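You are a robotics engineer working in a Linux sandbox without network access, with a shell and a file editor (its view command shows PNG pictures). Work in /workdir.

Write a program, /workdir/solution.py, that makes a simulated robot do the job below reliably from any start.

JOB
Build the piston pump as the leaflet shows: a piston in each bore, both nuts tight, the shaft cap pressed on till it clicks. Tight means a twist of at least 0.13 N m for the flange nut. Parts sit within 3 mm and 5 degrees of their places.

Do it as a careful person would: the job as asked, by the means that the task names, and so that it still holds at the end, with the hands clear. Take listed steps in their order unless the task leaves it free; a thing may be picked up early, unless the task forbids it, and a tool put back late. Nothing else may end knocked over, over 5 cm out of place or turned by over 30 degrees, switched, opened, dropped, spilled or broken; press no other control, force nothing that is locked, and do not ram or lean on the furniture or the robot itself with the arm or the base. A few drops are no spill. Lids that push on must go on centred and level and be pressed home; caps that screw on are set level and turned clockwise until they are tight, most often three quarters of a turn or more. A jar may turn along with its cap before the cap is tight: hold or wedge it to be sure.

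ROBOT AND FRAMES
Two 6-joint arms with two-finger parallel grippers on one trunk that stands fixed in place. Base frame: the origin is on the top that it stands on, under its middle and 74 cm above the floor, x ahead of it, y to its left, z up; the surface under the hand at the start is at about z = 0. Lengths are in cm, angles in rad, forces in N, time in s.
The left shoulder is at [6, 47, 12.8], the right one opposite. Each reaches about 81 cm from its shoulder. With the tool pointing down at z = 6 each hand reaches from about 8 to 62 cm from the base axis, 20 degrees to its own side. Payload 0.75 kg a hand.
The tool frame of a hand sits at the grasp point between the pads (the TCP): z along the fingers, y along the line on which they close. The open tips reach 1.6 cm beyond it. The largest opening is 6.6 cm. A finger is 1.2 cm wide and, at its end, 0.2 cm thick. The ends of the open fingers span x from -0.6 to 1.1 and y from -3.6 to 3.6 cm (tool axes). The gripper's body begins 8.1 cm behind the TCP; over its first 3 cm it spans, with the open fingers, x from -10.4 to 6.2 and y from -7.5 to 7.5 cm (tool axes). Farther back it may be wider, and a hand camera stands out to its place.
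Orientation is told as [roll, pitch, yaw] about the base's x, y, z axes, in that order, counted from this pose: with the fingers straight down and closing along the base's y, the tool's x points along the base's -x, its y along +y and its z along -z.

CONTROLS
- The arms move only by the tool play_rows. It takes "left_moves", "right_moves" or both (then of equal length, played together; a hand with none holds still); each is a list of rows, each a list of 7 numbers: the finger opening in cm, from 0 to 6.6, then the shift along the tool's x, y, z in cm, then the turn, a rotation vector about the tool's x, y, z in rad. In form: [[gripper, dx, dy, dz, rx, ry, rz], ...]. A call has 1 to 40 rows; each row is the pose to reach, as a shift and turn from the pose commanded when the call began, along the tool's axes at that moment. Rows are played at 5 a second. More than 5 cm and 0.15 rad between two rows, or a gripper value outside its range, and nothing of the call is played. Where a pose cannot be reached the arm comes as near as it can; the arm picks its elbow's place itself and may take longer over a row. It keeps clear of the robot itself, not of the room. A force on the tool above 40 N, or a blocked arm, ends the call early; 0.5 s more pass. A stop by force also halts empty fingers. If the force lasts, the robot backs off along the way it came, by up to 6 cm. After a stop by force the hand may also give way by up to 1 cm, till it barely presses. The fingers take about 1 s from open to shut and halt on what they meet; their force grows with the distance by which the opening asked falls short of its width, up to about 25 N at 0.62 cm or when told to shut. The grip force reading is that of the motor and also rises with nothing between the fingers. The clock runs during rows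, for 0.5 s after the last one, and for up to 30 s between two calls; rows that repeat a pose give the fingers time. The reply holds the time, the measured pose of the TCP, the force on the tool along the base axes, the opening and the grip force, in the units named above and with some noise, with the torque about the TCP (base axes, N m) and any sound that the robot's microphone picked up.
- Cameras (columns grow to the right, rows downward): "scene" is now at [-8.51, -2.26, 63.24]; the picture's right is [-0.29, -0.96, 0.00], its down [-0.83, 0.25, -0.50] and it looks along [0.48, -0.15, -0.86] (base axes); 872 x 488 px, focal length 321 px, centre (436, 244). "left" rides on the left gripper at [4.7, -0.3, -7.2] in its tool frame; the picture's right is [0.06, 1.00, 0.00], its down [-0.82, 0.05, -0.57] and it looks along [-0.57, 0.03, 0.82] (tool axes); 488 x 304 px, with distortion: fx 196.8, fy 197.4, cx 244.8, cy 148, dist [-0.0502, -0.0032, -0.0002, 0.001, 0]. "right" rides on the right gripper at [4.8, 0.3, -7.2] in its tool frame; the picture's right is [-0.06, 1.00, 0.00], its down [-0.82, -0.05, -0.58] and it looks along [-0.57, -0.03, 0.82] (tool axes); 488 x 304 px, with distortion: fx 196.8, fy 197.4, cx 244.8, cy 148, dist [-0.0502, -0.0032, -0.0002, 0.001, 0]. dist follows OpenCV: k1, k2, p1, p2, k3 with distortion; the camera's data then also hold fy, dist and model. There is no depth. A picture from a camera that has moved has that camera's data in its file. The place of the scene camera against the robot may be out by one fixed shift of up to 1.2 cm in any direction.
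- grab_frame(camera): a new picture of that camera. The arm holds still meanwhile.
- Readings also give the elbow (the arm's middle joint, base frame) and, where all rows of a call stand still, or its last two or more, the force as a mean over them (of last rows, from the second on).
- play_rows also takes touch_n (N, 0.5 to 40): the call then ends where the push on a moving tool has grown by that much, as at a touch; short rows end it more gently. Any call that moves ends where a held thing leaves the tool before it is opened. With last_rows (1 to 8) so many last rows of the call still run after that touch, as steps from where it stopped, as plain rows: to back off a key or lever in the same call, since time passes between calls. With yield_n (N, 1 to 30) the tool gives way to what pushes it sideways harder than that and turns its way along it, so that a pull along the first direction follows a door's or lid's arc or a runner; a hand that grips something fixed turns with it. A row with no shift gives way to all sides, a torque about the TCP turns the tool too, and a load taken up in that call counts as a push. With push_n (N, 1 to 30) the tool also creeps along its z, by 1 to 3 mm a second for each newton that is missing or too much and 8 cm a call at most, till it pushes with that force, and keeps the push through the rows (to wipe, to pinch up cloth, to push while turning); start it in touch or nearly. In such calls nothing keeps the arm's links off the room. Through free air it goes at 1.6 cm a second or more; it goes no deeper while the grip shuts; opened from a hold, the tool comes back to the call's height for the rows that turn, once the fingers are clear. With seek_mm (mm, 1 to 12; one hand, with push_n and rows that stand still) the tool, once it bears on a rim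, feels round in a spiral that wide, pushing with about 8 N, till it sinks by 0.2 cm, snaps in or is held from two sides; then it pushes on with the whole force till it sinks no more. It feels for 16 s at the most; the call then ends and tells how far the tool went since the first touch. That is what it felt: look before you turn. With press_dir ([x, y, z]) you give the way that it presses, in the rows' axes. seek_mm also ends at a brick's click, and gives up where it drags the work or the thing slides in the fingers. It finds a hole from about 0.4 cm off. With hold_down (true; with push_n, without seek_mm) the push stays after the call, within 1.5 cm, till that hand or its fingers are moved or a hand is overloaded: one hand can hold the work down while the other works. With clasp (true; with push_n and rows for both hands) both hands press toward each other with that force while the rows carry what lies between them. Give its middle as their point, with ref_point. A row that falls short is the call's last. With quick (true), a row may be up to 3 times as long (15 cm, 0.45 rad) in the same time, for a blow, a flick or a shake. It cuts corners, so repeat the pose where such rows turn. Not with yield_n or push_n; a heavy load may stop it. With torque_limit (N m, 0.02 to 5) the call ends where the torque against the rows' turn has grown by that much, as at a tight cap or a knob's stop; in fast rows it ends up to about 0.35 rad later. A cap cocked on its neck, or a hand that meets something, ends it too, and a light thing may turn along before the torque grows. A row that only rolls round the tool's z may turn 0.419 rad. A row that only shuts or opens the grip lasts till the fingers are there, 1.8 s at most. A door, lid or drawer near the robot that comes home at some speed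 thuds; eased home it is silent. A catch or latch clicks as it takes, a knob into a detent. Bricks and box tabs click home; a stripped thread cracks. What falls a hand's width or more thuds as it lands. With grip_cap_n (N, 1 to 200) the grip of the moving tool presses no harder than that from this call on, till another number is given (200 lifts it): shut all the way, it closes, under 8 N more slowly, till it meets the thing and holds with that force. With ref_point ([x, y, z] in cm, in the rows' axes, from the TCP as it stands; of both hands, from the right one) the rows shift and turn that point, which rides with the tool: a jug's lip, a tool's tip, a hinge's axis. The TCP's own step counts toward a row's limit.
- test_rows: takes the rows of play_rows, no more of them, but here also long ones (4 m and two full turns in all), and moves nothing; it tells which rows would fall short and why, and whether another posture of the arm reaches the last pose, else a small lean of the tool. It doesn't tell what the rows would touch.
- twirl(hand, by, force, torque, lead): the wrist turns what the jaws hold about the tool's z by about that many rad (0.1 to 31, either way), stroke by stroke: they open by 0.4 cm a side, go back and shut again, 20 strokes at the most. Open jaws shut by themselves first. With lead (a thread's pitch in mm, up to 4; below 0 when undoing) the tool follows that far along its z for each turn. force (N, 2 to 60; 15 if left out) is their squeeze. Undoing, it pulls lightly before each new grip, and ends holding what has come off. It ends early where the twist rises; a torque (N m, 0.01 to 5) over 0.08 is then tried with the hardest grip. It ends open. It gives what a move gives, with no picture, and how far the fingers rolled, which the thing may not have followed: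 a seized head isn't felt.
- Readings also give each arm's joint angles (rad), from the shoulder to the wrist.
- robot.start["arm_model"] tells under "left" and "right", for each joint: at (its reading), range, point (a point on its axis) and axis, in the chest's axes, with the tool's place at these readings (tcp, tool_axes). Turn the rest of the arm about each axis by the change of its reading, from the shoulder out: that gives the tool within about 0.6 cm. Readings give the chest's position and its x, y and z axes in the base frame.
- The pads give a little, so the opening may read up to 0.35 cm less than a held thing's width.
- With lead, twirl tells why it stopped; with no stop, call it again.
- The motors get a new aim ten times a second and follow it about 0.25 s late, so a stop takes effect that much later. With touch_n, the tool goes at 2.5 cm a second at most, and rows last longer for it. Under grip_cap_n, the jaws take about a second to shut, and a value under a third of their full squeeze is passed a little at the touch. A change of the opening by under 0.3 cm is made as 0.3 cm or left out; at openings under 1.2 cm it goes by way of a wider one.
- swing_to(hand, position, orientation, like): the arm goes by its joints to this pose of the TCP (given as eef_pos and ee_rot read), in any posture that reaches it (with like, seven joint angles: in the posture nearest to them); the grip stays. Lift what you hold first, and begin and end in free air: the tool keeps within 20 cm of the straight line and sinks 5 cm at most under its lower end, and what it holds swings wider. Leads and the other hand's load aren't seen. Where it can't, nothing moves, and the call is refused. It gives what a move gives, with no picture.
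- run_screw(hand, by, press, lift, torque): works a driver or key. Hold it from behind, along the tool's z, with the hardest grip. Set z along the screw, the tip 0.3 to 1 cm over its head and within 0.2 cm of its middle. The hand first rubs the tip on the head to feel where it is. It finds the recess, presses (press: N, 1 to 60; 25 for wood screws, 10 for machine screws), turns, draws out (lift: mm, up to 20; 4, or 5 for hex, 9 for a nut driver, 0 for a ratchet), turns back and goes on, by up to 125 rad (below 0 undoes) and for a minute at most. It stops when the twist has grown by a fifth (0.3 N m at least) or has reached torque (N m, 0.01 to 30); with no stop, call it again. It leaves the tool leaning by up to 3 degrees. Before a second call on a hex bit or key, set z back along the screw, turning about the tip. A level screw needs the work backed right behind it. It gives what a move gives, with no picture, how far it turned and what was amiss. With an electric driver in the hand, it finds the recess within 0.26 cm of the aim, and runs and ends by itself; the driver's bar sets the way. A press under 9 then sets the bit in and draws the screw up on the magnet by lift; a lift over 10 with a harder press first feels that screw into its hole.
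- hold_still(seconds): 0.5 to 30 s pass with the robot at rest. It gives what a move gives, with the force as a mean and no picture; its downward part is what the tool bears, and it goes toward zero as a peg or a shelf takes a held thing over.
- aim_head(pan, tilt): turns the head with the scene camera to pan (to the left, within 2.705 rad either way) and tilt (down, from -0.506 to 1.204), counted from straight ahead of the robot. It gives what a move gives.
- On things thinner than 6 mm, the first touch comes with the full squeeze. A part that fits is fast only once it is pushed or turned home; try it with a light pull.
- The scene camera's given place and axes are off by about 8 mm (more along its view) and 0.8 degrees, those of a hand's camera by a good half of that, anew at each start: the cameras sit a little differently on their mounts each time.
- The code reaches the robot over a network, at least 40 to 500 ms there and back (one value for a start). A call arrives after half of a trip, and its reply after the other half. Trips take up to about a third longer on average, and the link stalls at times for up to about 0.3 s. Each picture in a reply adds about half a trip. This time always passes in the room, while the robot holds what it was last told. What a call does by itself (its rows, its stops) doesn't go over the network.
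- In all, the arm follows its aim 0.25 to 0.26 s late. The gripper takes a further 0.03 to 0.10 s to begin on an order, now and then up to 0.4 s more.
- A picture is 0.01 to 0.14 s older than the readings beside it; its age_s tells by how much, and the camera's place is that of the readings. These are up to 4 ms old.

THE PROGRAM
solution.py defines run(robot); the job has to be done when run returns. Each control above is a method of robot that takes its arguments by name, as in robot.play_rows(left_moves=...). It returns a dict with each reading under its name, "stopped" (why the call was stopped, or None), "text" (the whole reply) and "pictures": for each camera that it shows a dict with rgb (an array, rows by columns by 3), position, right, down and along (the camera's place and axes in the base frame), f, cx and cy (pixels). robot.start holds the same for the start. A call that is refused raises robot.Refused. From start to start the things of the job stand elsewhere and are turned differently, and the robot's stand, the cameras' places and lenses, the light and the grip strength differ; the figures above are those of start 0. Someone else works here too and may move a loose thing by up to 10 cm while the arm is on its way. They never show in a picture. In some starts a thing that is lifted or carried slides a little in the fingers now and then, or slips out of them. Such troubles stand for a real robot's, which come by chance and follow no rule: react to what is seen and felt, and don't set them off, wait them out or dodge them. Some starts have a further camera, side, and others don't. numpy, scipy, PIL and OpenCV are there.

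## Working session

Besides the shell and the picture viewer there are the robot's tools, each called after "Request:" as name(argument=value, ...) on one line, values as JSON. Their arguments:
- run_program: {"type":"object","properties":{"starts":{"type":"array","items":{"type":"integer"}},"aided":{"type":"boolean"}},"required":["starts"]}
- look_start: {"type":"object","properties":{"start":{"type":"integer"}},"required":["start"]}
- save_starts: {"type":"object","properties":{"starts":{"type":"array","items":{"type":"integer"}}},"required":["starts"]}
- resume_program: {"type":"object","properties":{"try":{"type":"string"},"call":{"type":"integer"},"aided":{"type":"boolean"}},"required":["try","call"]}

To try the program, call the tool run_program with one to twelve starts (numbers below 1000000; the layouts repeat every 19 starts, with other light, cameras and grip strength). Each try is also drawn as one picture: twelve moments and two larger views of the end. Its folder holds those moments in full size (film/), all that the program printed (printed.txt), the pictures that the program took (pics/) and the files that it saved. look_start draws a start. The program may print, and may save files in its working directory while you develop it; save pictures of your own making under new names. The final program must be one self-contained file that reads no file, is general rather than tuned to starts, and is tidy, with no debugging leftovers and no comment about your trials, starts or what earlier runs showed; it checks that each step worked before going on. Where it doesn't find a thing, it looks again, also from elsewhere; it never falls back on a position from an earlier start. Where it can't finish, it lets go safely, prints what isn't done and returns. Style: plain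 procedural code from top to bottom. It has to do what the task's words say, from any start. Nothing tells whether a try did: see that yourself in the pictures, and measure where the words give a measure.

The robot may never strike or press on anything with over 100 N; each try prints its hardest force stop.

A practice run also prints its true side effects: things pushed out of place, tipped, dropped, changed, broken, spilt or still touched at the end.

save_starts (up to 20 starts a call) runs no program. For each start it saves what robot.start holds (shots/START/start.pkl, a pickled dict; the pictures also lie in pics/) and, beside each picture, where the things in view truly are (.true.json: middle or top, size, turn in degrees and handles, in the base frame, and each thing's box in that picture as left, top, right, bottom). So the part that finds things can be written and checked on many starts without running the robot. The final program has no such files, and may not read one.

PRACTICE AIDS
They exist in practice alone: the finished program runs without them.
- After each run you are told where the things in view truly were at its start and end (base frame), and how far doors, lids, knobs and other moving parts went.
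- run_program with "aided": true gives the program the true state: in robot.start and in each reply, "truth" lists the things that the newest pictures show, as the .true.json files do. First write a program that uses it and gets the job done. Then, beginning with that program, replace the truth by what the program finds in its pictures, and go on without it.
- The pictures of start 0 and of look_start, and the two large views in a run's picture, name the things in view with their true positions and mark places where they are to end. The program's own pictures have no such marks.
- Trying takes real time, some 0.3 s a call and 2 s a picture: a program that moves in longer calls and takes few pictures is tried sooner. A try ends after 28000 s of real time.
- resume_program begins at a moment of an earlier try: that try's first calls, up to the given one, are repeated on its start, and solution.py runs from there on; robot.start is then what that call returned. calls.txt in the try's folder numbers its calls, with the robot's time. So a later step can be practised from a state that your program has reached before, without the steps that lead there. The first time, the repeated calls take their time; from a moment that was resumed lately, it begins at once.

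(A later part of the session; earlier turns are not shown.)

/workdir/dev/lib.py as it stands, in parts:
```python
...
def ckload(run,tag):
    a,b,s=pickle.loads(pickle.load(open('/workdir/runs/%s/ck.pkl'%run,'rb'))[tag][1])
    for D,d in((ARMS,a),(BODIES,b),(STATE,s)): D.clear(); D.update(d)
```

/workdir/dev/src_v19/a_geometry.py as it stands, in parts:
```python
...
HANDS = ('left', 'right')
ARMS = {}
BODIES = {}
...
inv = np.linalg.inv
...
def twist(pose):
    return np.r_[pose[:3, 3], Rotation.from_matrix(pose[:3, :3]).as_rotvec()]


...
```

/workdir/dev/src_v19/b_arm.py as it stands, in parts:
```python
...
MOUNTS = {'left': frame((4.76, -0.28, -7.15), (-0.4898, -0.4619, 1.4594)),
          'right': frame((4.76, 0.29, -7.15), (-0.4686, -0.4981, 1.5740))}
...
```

Request:
run_program(starts=[158,177,196,215,234,253])

```text
start 158: the program ran to its end; ended at 3631 s after 2165 calls; force stops 0; side effects: none; picture: runs/087_start158/film.png
truly, at the start (base frame, cm): valve plate middle [29.0, -44.7, 2.7], turned 96.0 degrees; cylinder barrel middle [61.4, 1.3, 2.5], turned 121.0 degrees; guide collar middle [64.0, 13.9, 1.9], turned 104.0 degrees; retainer plate middle [28.1, -36.2, 2.6], turned 96.0 degrees; piston middle [50.8, -43.9, 3.6], turned 57.0 degrees; piston middle [53.0, -40.6, 3.6], turned 57.0 degrees; piston middle [55.1, -37.2, 3.6], turned 57.0 degrees; piston middle [57.3, -33.8, 3.6], turned 57.0 degrees; piston middle [48.5, -40.1, 3.6], turned 57.0 degrees; piston middle [50.7, -36.7, 3.6], turned 57.0 degrees; piston middle [52.8, -33.4, 3.6], turned 57.0 degrees; drive shaft middle [61.4, 24.6, 6.6], turned 104.0 degrees; thrust plate middle [27.2, -27.8, 2.7], turned 96.0 degrees; shaft bearing middle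 [62.9, 19.3, 1.8], turned 104.0 degrees; pump housing middle [40.6, 12.7, 4.9], turned 72.0 degrees; flange nut middle [68.7, 15.1, 1.9], turned 104.0 degrees
truly, at the end (base frame, cm): drive shaft middle [46.5, -10.1, 11.0], turned 29.0 degrees; pump housing middle [46.6, -10.1, 8.9], turned 90.0 degrees; flange nut middle [49.7, 6.1, 0.7], turned 108.0 degrees; flange nut middle [67.4, 20.0, 1.9], turned 104.0 degrees; shaft cap middle [66.3, 24.9, 2.2], turned 104.0 degrees; plate holder middle [28.0, -36.3, 1.4], turned 96.0 degrees; piston holder middle [52.3, -37.8, 1.5], turned 58.0 degrees
The barrel has to be found again.
The collar has to be found again.
The collar has to be found again.
The collar has to be found again.
The retainer has slipped out.
The shaft has to be found again.
The shaft has to be found again.
The shaft has to be found again.
The shaft has to be found again.
The bearing has to be found again.
The nut 1 has to be found again.
The nut 1 has to be found again.
The nut 1 has to be found again.
The nut 1 has to be found again.
The nut 1 has to be found again.
The nut 1 has to be found again.
The nut 1 has to be found again.
The nut 1 has to be found again.
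The nut 1 has to be found again.
The nut 1 has to be found again.
The nut 1 has to be found again.
The nut 1 has to be found again.
The nut 1 has to be found again.
The nut 1 has to be found again.
Stopped by Stuck('the nut 1 could not be brought to its place'). Not done: nuts, cap
2032 FOUND nut 1 None [56.63 -0.75 -0.08  0.    0.    0.79]
2111 MISHAP nut 1 ['carry', 'put', 'insert'] [46.29 -3.95  8.67]
2133 FOUND nut 1 None [49.88  5.7   0.28  0.01  0.01  0.76]
2160 MISHAP nut 1 ['carry', 'put', 'insert'] [44.81 -4.47  8.47]
2161 STOPPED 2161 stopped in row 20 (left hand): the held thing left the tool; the commanded pose is now the
2163 FAIL nuts Stuck('the nut 1 could not be brought to its place') [('fit_nuts', 2311), ('fit_nut', 2291), ('install', 2125)]
2165 END OK

start 177: the program ran to its end; ended at 2289 s after 1265 calls; force stops 0; side effects: none; picture: runs/087_start177/film.png
truly, at the start (base frame, cm): valve plate middle [29.0, -44.7, 2.7], turned 96.0 degrees; cylinder barrel middle [61.4, 1.3, 2.5], turned 121.0 degrees; guide collar middle [64.0, 13.9, 1.9], turned 104.0 degrees; retainer plate middle [28.1, -36.2, 2.6], turned 96.0 degrees; piston middle [50.8, -43.9, 3.6], turned 57.0 degrees; piston middle [53.0, -40.6, 3.6], turned 57.0 degrees; piston middle [55.1, -37.2, 3.6], turned 57.0 degrees; piston middle [57.3, -33.8, 3.6], turned 57.0 degrees; piston middle [48.5, -40.1, 3.6], turned 57.0 degrees; piston middle [50.7, -36.7, 3.6], turned 57.0 degrees; piston middle [52.8, -33.4, 3.6], turned 57.0 degrees; drive shaft middle [61.4, 24.6, 6.6], turned 104.0 degrees; thrust plate middle [27.2, -27.8, 2.7], turned 96.0 degrees; shaft bearing middle [62.9, 19.3, 1.8], turned 104.0 degrees; pump housing middle [40.6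, 12.7, 4.9], turned 72.0 degrees; flange nut middle [68.7, 15.1, 1.9], turned 104.0 degrees
truly, at the end (base frame, cm): valve plate middle [46.5, -10.0, 4.3], turned 90.0 degrees; cylinder barrel middle [46.5, -10.0, 7.1], turned 38.0 degrees; guide collar middle [46.5, -10.0, 9.3], turned 20.0 degrees; retainer plate middle [46.5, -10.1, 9.8], turned 90.0 degrees; drive shaft middle [46.5, -10.0, 11.0], turned 47.0 degrees; thrust plate middle [46.6, -10.0, 10.7], turned 82.0 degrees; shaft bearing middle [46.6, -10.0, 11.6], turned 52.0 degrees; pump housing middle [46.6, -10.0, 8.9], turned 90.0 degrees; flange nut middle [46.5, -3.2, 5.9], turned -20.0 degrees; flange nut middle [46.5, -16.8, 5.9], turned 108.0 degrees; shaft cap middle [46.6, -9.9, 15.8], turned 30.0 degrees; plate holder middle [28.0, -36.2, 1.4], turned 96.0 degrees; piston holder middle [52.3, -37.8, 1.5], turned 57.0 degrees
The nut stops at 0.19 N m.
The nut stops at 0.18 N m.
The nut stops at 0.21 N m.
The nut stops at 0.19 N m.
The nut stops at 0.20 N m.
The nut stops at 0.18 N m.
The nut stops at 0.18 N m.
The nut stops at 0.16 N m.
The nut stops at 0.18 N m.
The nut stops at 0.32 N m.
The nut stops at 0.33 N m.
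The pump is built.
1262 TEXT heard: snap
1265 END OK

start 196: the program ran to its end; ended at 1883 s after 1047 calls; force stops 0; side effects: none; picture: runs/087_start196/film.png
truly, at the start (base frame, cm): valve plate middle [29.0, -44.7, 2.7], turned 96.0 degrees; cylinder barrel middle [61.4, 1.3, 2.5], turned 121.0 degrees; guide collar middle [64.0, 13.9, 1.9], turned 104.0 degrees; retainer plate middle [28.1, -36.2, 2.6], turned 96.0 degrees; piston middle [50.8, -43.9, 3.6], turned 57.0 degrees; piston middle [53.0, -40.6, 3.6], turned 57.0 degrees; piston middle [55.1, -37.2, 3.6], turned 57.0 degrees; piston middle [57.3, -33.8, 3.6], turned 57.0 degrees; piston middle [48.5, -40.1, 3.6], turned 57.0 degrees; piston middle [50.7, -36.7, 3.6], turned 57.0 degrees; piston middle [52.8, -33.4, 3.6], turned 57.0 degrees; drive shaft middle [61.4, 24.6, 6.6], turned 104.0 degrees; thrust plate middle [27.2, -27.8, 2.7], turned 96.0 degrees; shaft bearing middle [62.9, 19.3, 1.8], turned 104.0 degrees; pump housing middle [40.6, 12.7, 4.9], turned 72.0 degrees; flange nut middle [68.7, 15.1, 1.9], turned 104.0 degrees
truly, at the end (base frame, cm): drive shaft middle [46.5, -10.0, 11.0], turned 48.0 degrees; pump housing middle [46.5, -9.9, 8.9], turned 90.0 degrees; flange nut middle [46.5, -3.2, 5.9], turned 95.0 degrees; flange nut middle [46.5, -16.8, 5.9], turned 110.0 degrees; shaft cap middle [46.5, -10.0, 15.8], turned 30.0 degrees; plate holder middle [28.0, -36.2, 1.4], turned 96.0 degrees; piston holder middle [52.1, -37.8, 1.5], turned 58.0 degrees
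The nut stops at 0.30 N m.
The nut stops at 0.30 N m.
The pump is built.
1044 TEXT heard: snap
1047 END OK

start 215: the program ran to its end; ended at 2516 s after 1304 calls; force stops 0; side effects: none; picture: runs/087_start215/film.png
truly, at the start (base frame, cm): valve plate middle [29.0, -44.7, 2.7], turned 96.0 degrees; cylinder barrel middle [61.4, 1.3, 2.5], turned 121.0 degrees; guide collar middle [64.0, 13.9, 1.9], turned 104.0 degrees; retainer plate middle [28.1, -36.2, 2.6], turned 96.0 degrees; piston middle [50.8, -43.9, 3.6], turned 57.0 degrees; piston middle [53.0, -40.6, 3.6], turned 57.0 degrees; piston middle [55.1, -37.2, 3.6], turned 57.0 degrees; piston middle [57.3, -33.8, 3.6], turned 57.0 degrees; piston middle [48.5, -40.1, 3.6], turned 57.0 degrees; piston middle [50.7, -36.7, 3.6], turned 57.0 degrees; piston middle [52.8, -33.4, 3.6], turned 57.0 degrees; drive shaft middle [61.4, 24.6, 6.6], turned 104.0 degrees; thrust plate middle [27.2, -27.8, 2.7], turned 96.0 degrees; shaft bearing middle [62.9, 19.3, 1.8], turned 104.0 degrees; pump housing middle [40.6, 12.7, 4.9], turned 72.0 degrees; flange nut middle [68.7, 15.1, 1.9], turned 104.0 degrees
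truly, at the end (base frame, cm): drive shaft middle [46.5, -10.0, 11.0], turned 47.0 degrees; pump housing middle [46.5, -9.9, 8.9], turned 90.0 degrees; flange nut middle [46.5, -3.2, 5.9], turned 35.0 degrees; flange nut middle [46.5, -16.8, 5.9], turned 96.0 degrees; shaft cap middle [46.5, -9.9, 15.8], turned 32.0 degrees; plate holder middle [28.0, -36.2, 1.4], turned 97.0 degrees; piston holder middle [52.3, -37.8, 1.5], turned 57.0 degrees
The housing has slipped out.
The nut stops at 0.17 N m.
The nut stops at 0.19 N m.
The nut stops at 0.19 N m.
The nut stops at 0.17 N m.
The nut stops at 0.18 N m.
The nut stops at 0.16 N m.
The nut stops at 0.19 N m.
The nut stops at 0.17 N m.
The nut stops at 0.32 N m.
The nut stops at 0.34 N m.
The pump is built.
644 MISHAP housing ['travel', 'follow', 'send'] [36.45  5.43 12.65]
649 FOUND housing None [39.84 13.09  0.    0.    0.    1.51]
760 STOPPED 760 stopped in row 5 (left hand): the held thing left the tool; the commanded pose is now the 
922 STOPPED 922 stopped in row 5 (left hand): the held thing left the tool; the commanded pose is now the 
951 STOPPED 951 stopped in row 5 (left hand): the held thing left the tool; the commanded pose is now the 
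1301 TEXT heard: snap
1304 END OK

start 234: the program ran to its end; ended at 2216 s after 1230 calls; force stops 0; side effects: none; picture: runs/087_start234/film.png
truly, at the start (base frame, cm): valve plate middle [29.0, -44.7, 2.7], turned 96.0 degrees; cylinder barrel middle [61.4, 1.3, 2.5], turned 121.0 degrees; guide collar middle [64.0, 13.9, 1.9], turned 104.0 degrees; retainer plate middle [28.1, -36.2, 2.6], turned 96.0 degrees; piston middle [50.8, -43.9, 3.6], turned 57.0 degrees; piston middle [53.0, -40.6, 3.6], turned 57.0 degrees; piston middle [55.1, -37.2, 3.6], turned 57.0 degrees; piston middle [57.3, -33.8, 3.6], turned 57.0 degrees; piston middle [48.5, -40.1, 3.6], turned 57.0 degrees; piston middle [50.7, -36.7, 3.6], turned 57.0 degrees; piston middle [52.8, -33.4, 3.6], turned 57.0 degrees; drive shaft middle [61.4, 24.6, 6.6], turned 104.0 degrees; thrust plate middle [27.2, -27.8, 2.7], turned 96.0 degrees; shaft bearing middle [62.9, 19.3, 1.8], turned 104.0 degrees; pump housing middle [40.6, 12.7, 4.9], turned 72.0 degrees; flange nut middle [68.7, 15.1, 1.9], turned 104.0 degrees
truly, at the end (base frame, cm): valve plate middle [46.5, -10.0, 4.3], turned 90.0 degrees; cylinder barrel middle [46.5, -10.0, 7.1], turned 39.0 degrees; guide collar middle [46.5, -10.0, 9.3], turned -7.0 degrees; retainer plate middle [46.5, -10.0, 9.8], turned 91.0 degrees; piston middle [46.5, -7.9, 8.1], turned 90.0 degrees; drive shaft middle [46.5, -10.0, 11.0], turned 54.0 degrees; thrust plate middle [46.5, -9.9, 10.7], turned 74.0 degrees; shaft bearing middle [46.5, -10.0, 11.6], turned 37.0 degrees; pump housing middle [46.5, -9.9, 8.9], turned 89.0 degrees; flange nut middle [46.5, -3.2, 5.9], turned 94.0 degrees; flange nut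 middle [46.5, -16.8, 5.9], turned 110.0 degrees; shaft cap middle [46.5, -10.0, 15.8], turned 5.0 degrees; plate holder middle [28.0, -36.2, 1.4], turned 97.0 degrees; piston holder middle [52.2, -37.8, 1.5], turned 58.0 degrees
The barrel has slipped out.
The nut stops at 0.18 N m.
The nut stops at 0.19 N m.
The nut stops at 0.20 N m.
The nut stops at 0.21 N m.
The nut stops at 0.21 N m.
The nut stops at 0.15 N m.
The nut stops at 0.21 N m.
The nut stops at 0.35 N m.
The nut stops at 0.31 N m.
The pump is built.
62 STOPPED 62 stopped in row 4 (left hand): the held thing left the tool; the commanded pose is now the 
62 TEXT heard: thud
62 MISHAP barrel ['take', 'heave', 'send'] [60.89  0.85 18.78]
67 FOUND barrel None [61.85  2.11 -0.01  0.    0.    0.18]
919 STOPPED 919 stopped in row 5 (left hand): the held thing left the tool; the commanded pose is now the 
1227 TEXT heard: snap
1230 END OK

start 253: the program ran to its end; ended at 2500 s after 1391 calls; force stops 0; side effects: none; picture: runs/087_start253/film.png
truly, at the start (base frame, cm): valve plate middle [29.0, -44.7, 2.7], turned 96.0 degrees; cylinder barrel middle [61.4, 1.3, 2.5], turned 121.0 degrees; guide collar middle [64.0, 13.9, 1.9], turned 104.0 degrees; retainer plate middle [28.1, -36.2, 2.6], turned 96.0 degrees; piston middle [50.8, -43.9, 3.6], turned 57.0 degrees; piston middle [53.0, -40.6, 3.6], turned 57.0 degrees; piston middle [55.1, -37.2, 3.6], turned 57.0 degrees; piston middle [57.3, -33.8, 3.6], turned 57.0 degrees; piston middle [48.5, -40.1, 3.6], turned 57.0 degrees; piston middle [50.7, -36.7, 3.6], turned 57.0 degrees; piston middle [52.8, -33.4, 3.6], turned 57.0 degrees; drive shaft middle [61.4, 24.6, 6.6], turned 104.0 degrees; thrust plate middle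 [27.2, -27.8, 2.7], turned 96.0 degrees; shaft bearing middle [62.9, 19.3, 1.8], turned 104.0 degrees; pump housing middle [40.6, 12.7, 4.9], turned 72.0 degrees; flange nut middle [68.7, 15.1, 1.9], turned 104.0 degrees
truly, at the end (base frame, cm): drive shaft middle [46.5, -10.0, 11.0], turned 55.0 degrees; pump housing middle [46.6, -10.0, 8.9], turned 90.0 degrees; flange nut middle [46.5, -3.2, 5.9], turned 70.0 degrees; flange nut middle [46.5, -16.8, 5.9], turned 113.0 degrees; shaft cap middle [46.5, -10.0, 15.8], turned 28.0 degrees; plate holder middle [28.2, -36.3, 1.4], turned 96.0 degrees; piston holder middle [52.4, -37.8, 1.5], turned 57.0 degrees
The collar has slipped out.
The retainer has slipped out.
The piston 4 has to be found again.
The piston 4 has to be found again.
The shaft rack has to be found again.
The nut 1 has to be found again.
The nut 1 has to be found again.
The nut stops at 0.14 N m.
The nut stops at 0.13 N m.
The nut stops at 0.32 N m.
The nut stops at 0.25 N m.
The pump is built.
814 FOUND nut 1 shaft rack [68.85 15.37  1.19  0.    0.    1.81]
816 MISHAP nut 1 ['carry', 'take', 'check_place'] [68.85 15.34  1.19]
824 FOUND nut 1 None [66.28 16.56  1.14 -0.01 -0.01  0.91]
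919 MISHAP nut 1 ['carry', 'put', 'insert'] [47.04 -3.36  7.85]
937 FOUND nut 1 None [38.58 -9.72 -0.05  0.   -0.02  0.53]
1388 TEXT heard: snap
1391 END OK
```

```bash
cd /workdir/runs/087_start158; grep -n "left fingers" trace.txt | head -20; echo; grep -n "right fingers" trace.txt | head -5; echo; grep -n "^TAKE\|^  grip .* 0 ->\|^  hold\|MISHAP\|FOUND\|^PUT\|rests" trace.txt | cut -c1-150 | head -90
```

```text
1:    fit left fingers 0.97/1.00 [-0.32 -0.02  1.11  0.    0.    0.  ]
212:    fit left fingers 0.75/1.00 [0.   0.   0.01 0.   0.   0.  ]
220:    fit left fingers 0.74/1.00 [-0. -0.  0. -0. -0. -0.]
449:    fit left fingers 0.86/1.00 [-0. -0. -0.  0. -0. -0.]
459:    fit left fingers 0.86/1.00 [ 0. -0. -0.  0.  0.  0.]
691:    fit left fingers 0.88/1.00 [-0. -0.  0.  0. -0.  0.]
697:    fit left fingers 0.84/1.00 [-0.  0.  0.  0. -0.  0.]
877:    fit left fingers 0.93/1.00 [ 0. -0. -0.  0.  0.  0.]
882:    fit left fingers 0.95/1.00 [ 0. -0. -0.  0.  0.  0.]
1962:    fit left fingers 0.87/1.00 [-0. -0. -0.  0.  0.  0.]
1969:    fit left fingers 0.80/1.00 [-0. -0. -0.  0.  0.  0.]
2810:    fit left fingers 0.90/1.00 [ 0. -0. -0. -0.  0.  0.]
2817:    fit left fingers 0.89/1.00 [ 0. -0. -0. -0.  0.  0.]
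3077:    fit left fingers 0.96/1.00 [ 0. -0. -0. -0.  0. -0.]
3082:    fit left fingers 0.96/1.00 [ 0.  0. -0.  0. -0.  0.]
3255:    fit left fingers 0.88/1.00 [ 0.  0. -0.  0.  0.  0.]
3260:    fit left fingers 0.91/1.00 [ 0.  0. -0.  0.  0.  0.]
3375:    fit left fingers 0.86/1.00 [ 0. -0. -0.  0. -0.  0.]
3383:    fit left fingers 0.86/1.00 [ 0. -0. -0.  0. -0. -0.]
3613:    fit left fingers 0.91/1.00 [ 0. -0. -0.  0.  0. -0.]

2:    fit right fingers 0.95/1.00 [-0.24  0.08  0.07  0.01  0.   -0.  ]
150:    fit right fingers 0.94/1.00 [-0.  0.  0.  0. -0.  0.]
157:    fit right fingers 0.94/1.00 [-0.  0.  0.  0.  0.  0.]
389:    fit right fingers 0.84/1.00 [ 0.  0.  0. -0.  0. -0.]
394:    fit right fingers 0.86/1.00 [-0.  0.  0. -0. -0. -0.]

147:TAKE valve plate right tilt 0.00 [ 28.46 -44.87   2.4 ]
163:  grip 36 0 -> width 5.64 force 33.1
169:  hold True [-0.38 -0.   -1.81 -0.    0.01  0.9 ]
170:PUT valve plate base [0. 0. 4. 0. 0. 0.]
177:  hold True [-0.38 -0.01 -1.8  -0.    0.01  0.9 ]
184:  hold True [-0.39 -0.   -1.79 -0.    0.01  0.89]
196:  hold True [-0.38 -0.   -1.77 -0.    0.01  0.89]
204:  rests valve plate [-0.   -0.03  0.02 -0.    0.   -0.  ]
208:TAKE barrel left tilt 0.90 [60.98  1.15 -0.01]
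224:  grip 61 0 -> width 5.74 force 33.1
231:  hold True [-3.02 -0.03 -3.15  0.23  0.59  0.72]
232:PUT barrel None [35.  -6.   0.   0.   0.  -0.9]
241:  hold True [-2.07 -0.05 -3.78  0.08  0.24  0.72]
248:  hold True [-2.06 -0.06 -3.79  0.08  0.24  0.72]
256:  hold True [-2.07 -0.05 -3.78  0.07  0.23  0.72]
263:  hold True [-2.08 -0.05 -3.75  0.07  0.23  0.72]
274:  hold True [-2.11 -0.05 -3.74  0.07  0.24  0.71]
281:  hold True [-2.11 -0.06 -3.73  0.07  0.24  0.71]
292:  hold True [-2.1  -0.07 -3.75  0.07  0.24  0.71]
299:  hold True [-2.1  -0.07 -3.73  0.07  0.24  0.71]
306:  hold True [-2.1  -0.07 -3.74  0.07  0.24  0.71]
313:  hold True [-2.11 -0.07 -3.72  0.07  0.24  0.71]
325:  hold True [-2.13 -0.07 -3.73  0.07  0.24  0.7 ]
332:  hold True [-2.13 -0.07 -3.71  0.06  0.24  0.7 ]
339:  hold True [-2.12 -0.09 -3.72  0.06  0.24  0.7 ]
346:  hold True [-2.12 -0.07 -3.71  0.06  0.24  0.7 ]
356:  hold True [-2.11 -0.08 -3.73  0.06  0.23  0.7 ]
363:  hold True [-2.12 -0.07 -3.7   0.06  0.24  0.7 ]
364:!! MISHAP barrel ['carry', 'put', 'insert'] [34.38 -7.43  2.44]
384:!! FOUND barrel None [33.81 -5.43 -0.01  0.    0.    0.52]
385:TAKE barrel right tilt 0.15 [33.81 -5.43 -0.01]
398:  grip 157 0 -> width 5.74 force 33.4
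404:  hold True [-0.7  -0.02 -3.72 -0.07  0.13 -0.9 ]
405:PUT barrel base [ 0.   0.   4.6 -0.  -0.  -1.8]
412:  hold True [-0.69 -0.02 -3.72 -0.07  0.13 -0.9 ]
419:  hold True [-0.68 -0.02 -3.73 -0.07  0.13 -0.9 ]
432:  hold True [-0.65 -0.03 -3.73 -0.07  0.12 -0.9 ]
441:  rests barrel [-0.02 -0.02 -0.02  0.   -0.    0.  ]
445:TAKE collar left tilt 0.60 [63.86 13.38  1.18]
466:  grip 183 0 -> width 2.82 force 33.7
474:  hold True [-1.07  0.01 -2.17  0.59  0.4   1.88]
475:PUT collar None [35.   -9.    0.    0.    0.    0.45]
482:  hold True [-1.09  0.01 -2.14  0.59  0.4   1.88]
489:  hold True [-1.1   0.02 -2.12  0.59  0.4   1.88]
496:  hold True [-1.12  0.01 -2.09  0.6   0.4   1.88]
503:  hold True [-1.18  0.01 -1.97  0.65  0.43  1.86]
510:  hold True [-1.19 -0.   -1.93  0.65  0.43  1.86]
517:  hold True [-1.2  -0.   -1.92  0.64  0.44  1.87]
524:  hold True [-1.21 -0.   -1.91  0.64  0.45  1.87]
531:  hold True [-1.2  -0.   -1.92  0.64  0.44  1.87]
538:  hold True [-1.2  -0.   -1.91  0.64  0.44  1.87]
545:  hold True [-1.2  -0.   -1.92  0.64  0.44  1.87]
552:  hold True [-1.2  -0.   -1.91  0.65  0.43  1.86]
559:  hold True [-1.2  -0.   -1.92  0.65  0.43  1.86]
566:  hold True [-1.21 -0.   -1.9   0.65  0.44  1.87]
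573:  hold True [-1.2  -0.   -1.92  0.64  0.44  1.87]
580:  hold True [-1.22 -0.   -1.9   0.64  0.44  1.87]
587:  hold True [-1.21 -0.   -1.91  0.64  0.44  1.87]
588:!! MISHAP collar ['carry', 'put', 'insert'] [ 34.55 -11.09   2.  ]
637:!! FOUND collar None [56.61  6.15 -0.46 -0.    0.03  0.01]
644:!! MISHAP collar [] [56.61  6.15 -0.46]
686:!! FOUND collar None [56.22  8.51 -0.03  0.01  0.03 -0.  ]
688:TAKE collar left tilt 0.45 [56.22  8.51 -0.03]
702:  grip 262 0 -> width 2.82 force 33.7
710:  hold True [-0.85  0.02 -1.93  0.13  0.44  0.59]
711:PUT collar None [35.  -6.   0.   0.   0.  -0.6]
718:  hold True [-0.86  0.02 -1.91  0.14  0.43  0.59]
725:  hold True [-0.87  0.02 -1.9   0.14  0.43  0.59]
732:  hold True [-0.87  0.01 -1.88  0.14  0.43  0.59]
739:  hold True [-0.89  0.01 -1.86  0.14  0.43  0.59]
746:  hold True [-0.88  0.01 -1.86  0.14  0.43  0.59]
753:  hold True [-0.88  0.02 -1.87  0.14  0.43  0.59]
760:  hold True [-0.88  0.01 -1.85  0.14  0.43  0.59]
767:  hold True [-0.88  0.01 -1.87  0.14  0.43  0.59]
774:  hold True [-0.87  0.01 -1.87  0.14  0.42  0.59]
781:  hold True [-0.88  0.01 -1.86  0.14  0.43  0.59]
788:  hold True [-0.88  0.01 -1.85  0.14  0.42  0.59]
795:  hold True [-0.88  0.01 -1.88  0.14  0.43  0.59]
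802:  hold True [-0.87  0.02 -1.87  0.14  0.42  0.59]
809:  hold True [-0.88  0.02 -1.87  0.15  0.43  0.59]
816:  hold True [-0.88  0.01 -1.86  0.14  0.42  0.59]
823:  hold True [-0.9   0.01 -1.83  0.14  0.43  0.59]
824:!! MISHAP collar ['carry', 'put', 'insert'] [34.83 -7.45  1.83]
872:!! FOUND collar None [35.44 20.46  0.04  0.   -0.01  0.  ]
874:TAKE collar left tilt 0.00 [35.44 20.46  0.04]
887:  grip 326 0 -> width 2.79 force 32.9
893:  hold True [-0.37 -0.   -2.05 -0.01 -0.03  0.75]
894:PUT collar None [32.   0.   0.   0.   0.  -0.3]
904:  hold True [-0.39 -0.   -2.35 -0.01 -0.02  0.75]
911:  hold True [-0.38 -0.01 -2.34 -0.01 -0.03  0.75]
```

```bash
cd /workdir/dev; cat > /tmp/b4.py <<'E'
exec(open('/workdir/dev/lib.py').read())
for r in sorted(glob.glob('/workdir/runs/087_*')+glob.glob('/workdir/runs/084_*')):
    run=r.split('/')[-1]
    ckload(run,'end')
    print(run,*[twist(inv(MOUNTS[h])@BODIES[h+' camera']['pose'])*(1,1,1,10,10,10) for h in HANDS])
ckload('087_start158','end')
for h in HANDS: print(ARMS[h]['errors'])
ckload('087_start196','end')
for h in HANDS: print(ARMS[h]['errors'])
E
python3 /tmp/b4.py; cat /workdir/runs/087_start158/pics/000_left.json 2>/dev/null || cat $(ls /workdir/runs/087_start158/pics/*_left.json | head -1)
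```

```text
084_start140 [ 0.276 -0.201  0.718  0.004  0.061 -0.044] [-0.173  0.314  0.184  0.02  -0.036  0.051]
084_start141 [-0.236  0.221  0.428 -0.012  0.038  0.075] [-0.193 -0.123  0.453 -0.036 -0.078  0.104]
084_start142 [-0.28   0.422 -0.127 -0.063  0.042  0.073] [-0.052 -0.67   1.296  0.042  0.004  0.045]
084_start143 [ 0.703  0.068 -0.108  0.105 -0.01   0.03 ] [-0.023  0.106 -0.099  0.027  0.054 -0.013]
084_start144 [-0.036  0.415  0.092  0.005  0.035  0.005] [ 0.278 -0.295 -0.628 -0.038  0.007  0.047]
084_start145 [-0.244  0.167 -0.545  0.03   0.083 -0.006] [ 0.118  0.017  0.634  0.091  0.005 -0.006]
084_start146 [ 0.109  0.521 -0.412  0.059  0.089  0.078] [ 0.218  0.001  0.076 -0.032 -0.013 -0.059]
084_start147 [-0.089  0.477 -0.575  0.002  0.036 -0.025] [ 0.066 -0.206  1.087  0.014  0.062  0.076]
084_start148 [ 0.133 -0.587  0.101  0.024  0.134  0.05 ] [-0.318  0.015  0.166 -0.064 -0.082  0.072]
084_start149 [-0.176 -0.427  0.334  0.115  0.049  0.029] [0.32  0.004 0.648 0.066 0.018 0.014]
084_start150 [-0.548 -0.053 -0.32   0.058 -0.018 -0.027] [-0.112  0.255 -1.098  0.037  0.007  0.065]
084_start151 [-0.017  0.352  0.051 -0.028  0.032 -0.014] [-0.011 -0.488 -1.085  0.063 -0.068 -0.006]
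087_start158 [ 0.033  0.373 -1.115 -0.017  0.01  -0.021] [-0.145 -0.177 -0.193 -0.034  0.056  0.072]
087_start177 [ 0.369 -0.077 -0.172  0.021  0.01  -0.04 ] [ 0.116 -0.514  0.474  0.036 -0.062  0.012]
087_start196 [ 0.291 -0.181  0.541  0.029  0.082  0.016] [-0.271 -0.152 -0.204 -0.092  0.088 -0.04 ]
087_start215 [ 0.229 -0.033  0.614  0.022  0.058  0.02 ] [ 0.077 -0.253 -0.384  0.039  0.029  0.099]
087_start234 [-0.004  0.119 -0.07  -0.024  0.115 -0.07 ] [-0.009 -0.013 -0.021 -0.077 -0.    -0.014]
087_start253 [0.463 0.3   0.204 0.017 0.08  0.035] [-0.152  0.567 -0.119 -0.048 -0.062  0.005]
[-0.006 -0.008  0.029  0.016 -0.032 -0.011  0.015 -0.032 -0.607  0.356  0.136  0.     0.    -0.     0.     0.     0.   ]
[-0.031 -0.004  0.006  0.085  0.037  0.002  0.003 -0.012 -0.09  -0.421  0.304  0.001 -0.     0.    -0.     0.    -0.   ]
[-0.001  0.006  0.     0.014 -0.017 -0.013  0.    -0.016 -0.349  0.266  0.073  0.001  0.001  0.002 -0.     0.     0.   ]
[-0.019 -0.005  0.007  0.085  0.036  0.007  0.001 -0.006  1.213 -0.41   0.165 -0.005  0.005 -0.001  0.     0.     0.   ]
{"position": [35.59, 46.65, 35.49], "right": [-0.0592, 0.9982, 0.0023], "down": [0.8232, 0.0476, 0.5658], "along": [0.5647, 0.0354, -0.8245], "f": 196.8, "cx": 244.8, "cy": 148.0, "fy": 197.4, "dist": [-0.0502, -0.0032, -0.0002, 0.001, 0], "model": "radial", "age_s": 0.015}
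```

```bash
cd /workdir/runs/087_start158; sed -n '208,283p;711,745p' trace.txt | grep -v "^  look" | cut -c1-170
```

```text
TAKE barrel left tilt 0.90 [60.98  1.15 -0.01]
  travel 54 right [ 32. -47.  36.] miss [0.07 0.   0.11] t 102.8
  travel 55 left [52.95  4.98 13.8 ] miss [0.01 0.14 0.02] t 107.9
    fit left fingers 0.75/1.00 [0.   0.   0.01 0.   0.   0.  ]
    fit barrel       0.23/0.92 [ 0.44 -0.22  0.18 -0.   -0.01  0.  ]
    fit barrel       0.50/0.92 [ 0.93 -0.74  0.7  -0.01 -0.01 -0.  ]
    fit ev -12
    fit ev -100
  travel 57 left [61.42  0.91  9.85] miss [ 0.   -0.11 -0.17] t 110.1
    dive 58 [-0.5  0.5  1.1] rot [ 3. -2. -2.] n 1 trim [-1.  4. -4.  2.  1.  2.]
    fit left fingers 0.74/1.00 [-0. -0.  0. -0. -0. -0.]
    fit barrel       0.52/0.90 [-0.25  0.12  0.13  0.    0.01  0.  ]
    fit barrel       0.51/0.90 [-0.29  0.17  0.17  0.    0.01  0.01]
    dive 60 [ 0.2 -0.  -0.6] rot [-2. -0.  0.] n 2 trim [-1.  2. -2.  1. -0.  2.]
  grip 61 0 -> width 5.74 force 33.1
    fit barrel       0.29/1.00 [-0.07  0.07  0.    0.03  0.03 -0.  ]
    fit barrel       0.34/1.00 [-0.08  0.09 -0.15  0.1   0.03 -0.01]
    fit barrel       0.52/1.00 [ 0.21 -0.22 -0.58 -0.19 -0.21 -0.01]
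    fit ev 38
    fit ev -26
  hold True [-3.02 -0.03 -3.15  0.23  0.59  0.72]
PUT barrel None [35.  -6.   0.   0.   0.  -0.9]
  travel 84 left [34.98 -6.62  7.32] miss [ 0.44 -0.15  0.78] t 152.4
    fit base         0.81/0.13 [-0.35  0.7   0.28  0.    0.   -0.  ]
    fit barrel       0.13/1.00 [ 0.02 -0.03 -0.04 -0.01 -0.01  0.  ]
    fit barrel       0.21/1.00 [ 0.04  0.06  1.99  0.01 -0.   -0.01]
    fit barrel       0.60/1.00 [ 0.82 -0.79  0.05 -0.26 -0.27 -0.02]
    fit ev 175
    fit ev 37
  hold True [-2.07 -0.05 -3.78  0.08  0.24  0.72]
    dive 86 [-2.3 -0.  -6.7] rot [-14.  -7.   0.] n 1 trim [ -3. -11.  -5.  -1.  -2.  -4.]
    fit base         0.67/0.14 [ 0.04  0.16 -0.23  0.    0.   -0.  ]
    fit barrel       0.58/1.00 [ 0.01 -0.01 -0.01 -0.   -0.    0.  ]
    fit barrel       0.58/1.00 [ 0.02 -0.01 -0.02 -0.   -0.    0.  ]
    fit barrel       0.58/1.00 [ 0.03 -0.01 -0.02 -0.   -0.01  0.01]
  hold True [-2.06 -0.06 -3.79  0.08  0.24  0.72]
    dive 88 [-1.4 -3.2 -4.9] rot [-6. -4.  2.] n 2 trim [ -0. -13.  -8.  -1.   0.  -2.]
    dive 89 [-0.9 -0.9 -1.5] rot [-4. -1. -1.] n 3 trim [  0. -13.  -9.  -1.  -0.  -1.]
    dive 90 [ 0.3 -0.9 -1.2] rot [1. 1. 3.] n 3 trim [  0. -13.  -9.  -1.  -0.  -1.]
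    fit barrel       0.59/1.00 [-0.01  0.02  0.   -0.   -0.   -0.01]
    fit barrel       0.60/1.00 [-0.01  0.03  0.02 -0.   -0.   -0.01]
    fit barrel       0.61/1.00 [-0.02  0.03  0.03 -0.01 -0.   -0.01]
  hold True [-2.07 -0.05 -3.78  0.07  0.23  0.72]
    slide 92 [34.61 -7.72  6.53]
    fit base         0.75/0.16 [-0.12 -0.05 -0.06  0.   -0.   -0.  ]
    fit barrel       0.65/1.00 [-0.01  0.02  0.03  0.   -0.   -0.  ]
    fit barrel       0.65/1.00 [-0.02  0.01  0.03  0.    0.   -0.  ]
    fit barrel       0.65/1.00 [-0.02  0.02  0.03  0.   -0.   -0.  ]
  hold True [-2.08 -0.05 -3.75  0.07  0.23  0.72]
    dive 94 [ 0.8 -2.1  2.7] rot [4. 2. 4.] n 4 trim [  1. -12.  -9.  -1.   0.  -1.]
    dive 95 [ 0.4 -0.7  3.1] rot [4. 4. 1.] n 4 trim [  1. -12.  -9.  -1.   0.  -1.]
    lower 96 [34.95 -7.01  4.59] lag [0.3 0.6 3.6] [-1.7, 2.5, -4.6]
    lower 97 [34.92 -7.08  4.12] lag [0.8 0.1 3. ] [-0.1, 0.3, -2.9]
  pushed 97 left -0.12 [ 0.9  0.1 -1.2]
    lower 98 [34.92 -7.12  3.94] lag [ 0.3 -0.2 -1. ] [-3.0, 4.9, -6.3]
    fit barrel       0.61/1.00 [-0.02  0.01  0.    0.    0.01 -0.  ]
    fit barrel       0.61/1.00 [-0.02  0.01 -0.    0.    0.01 -0.  ]
    fit barrel       0.61/1.00 [-0.03  0.01  0.    0.    0.01 -0.01]
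  hold True [-2.11 -0.05 -3.74  0.07  0.24  0.71]
    slide 100 [34.6  -7.62  6.16]
    fit base         0.77/0.16 [-0.03  0.03 -0.06  0.   -0.    0.  ]
    fit barrel       0.65/1.00 [-0.02 -0.    0.01 -0.    0.   -0.  ]
    fit barrel       0.65/1.00 [-0.02 -0.    0.01 -0.    0.   -0.  ]
    fit barrel       0.65/1.00 [-0.02 -0.    0.01 -0.    0.   -0.  ]
  hold True [-2.11 -0.06 -3.73  0.07  0.24  0.71]
    dive 102 [-0.5 -0.1 -0.5] rot [ 0. -2. -1.] n 5 trim [  1. -10. -12.  -1.   2.  -1.]
    dive 103 [2.2 0.4 2.9] rot [6. 3. 2.] n 5 trim [  1. -10. -12.  -1.   2.  -1.]
PUT collar None [35.  -6.   0.   0.   0.  -0.6]
  travel 265 left [34.95 -5.93  5.11] miss [ 0.18  0.23 -0.18] t 476.6
    fit base         0.55/0.38 [ 0.05 -0.03  0.11  0.   -0.01 -0.  ]
    fit collar       0.60/0.92 [-0.01  0.02  0.01  0.   -0.01 -0.  ]
    fit collar       0.61/0.92 [-0.03  0.03  0.03  0.01 -0.01 -0.  ]
    fit collar       0.61/0.92 [-0.03  0.04  0.03  0.01 -0.01 -0.02]
  hold True [-0.86  0.02 -1.91  0.14  0.43  0.59]
    dive 267 [ 0.5 -1.   2. ] rot [-1. -2. -0.] n 3 trim [ 1.  3. -3.  2. -0. -4.]
    fit base         0.55/0.33 [ 0.03  0.02 -0.    0.   -0.   -0.  ]
    fit collar       0.61/0.93 [-0.01  0.    0.01 -0.   -0.    0.  ]
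    fit collar       0.60/0.93 [-0.02  0.01  0.01  0.   -0.   -0.  ]
    fit collar       0.58/0.93 [-0.01  0.   -0.    0.    0.   -0.  ]
  hold True [-0.87  0.02 -1.9   0.14  0.43  0.59]
    dive 269 [-0.2 -0.2  0.3] rot [-6. -5.  1.] n 4 trim [ 1.  2.  0.  2. -4. -3.]
    dive 270 [ 0.4 -0.3 -0.3] rot [-3.  1.  0.] n 4 trim [ 1.  2.  0.  2. -4. -3.]
    fit collar       0.65/0.93 [-0.01  0.    0.02 -0.   -0.    0.  ]
    fit collar       0.64/0.93 [-0.02 -0.    0.01 -0.    0.    0.  ]
    fit collar       0.60/0.93 [ 0.05 -0.08 -0.06 -0.02  0.    0.03]
  hold True [-0.87  0.01 -1.88  0.14  0.43  0.59]
    slide 272 [34.99 -6.73  3.79]
    fit base         0.57/0.33 [-0.   -0.06  0.    0.   -0.    0.  ]
    fit collar       0.59/0.94 [-0.02  0.01  0.01  0.    0.01 -0.  ]
    fit collar       0.59/0.94 [-0.02  0.01  0.    0.01  0.01 -0.  ]
    fit collar       0.60/0.94 [-0.02  0.01  0.01  0.    0.01  0.  ]
  hold True [-0.89  0.01 -1.86  0.14  0.43  0.59]
    dive 274 [ 0.3  0.6 -0.2] rot [-3.  1.  0.] n 5 trim [ 0.  2.  1.  1. -5. -3.]
    dive 275 [-0.   0.3  0.2] rot [-4. -2. -2.] n 5 trim [ 0.  2.  1.  1. -5. -3.]
    fit collar       0.66/0.94 [ 0.   -0.01  0.01 -0.   -0.01  0.  ]
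    fit collar       0.65/0.94 [ 0.01 -0.01  0.   -0.01 -0.01  0.  ]
    fit collar       0.62/0.94 [ 0.07 -0.09 -0.08 -0.02  0.    0.03]
```

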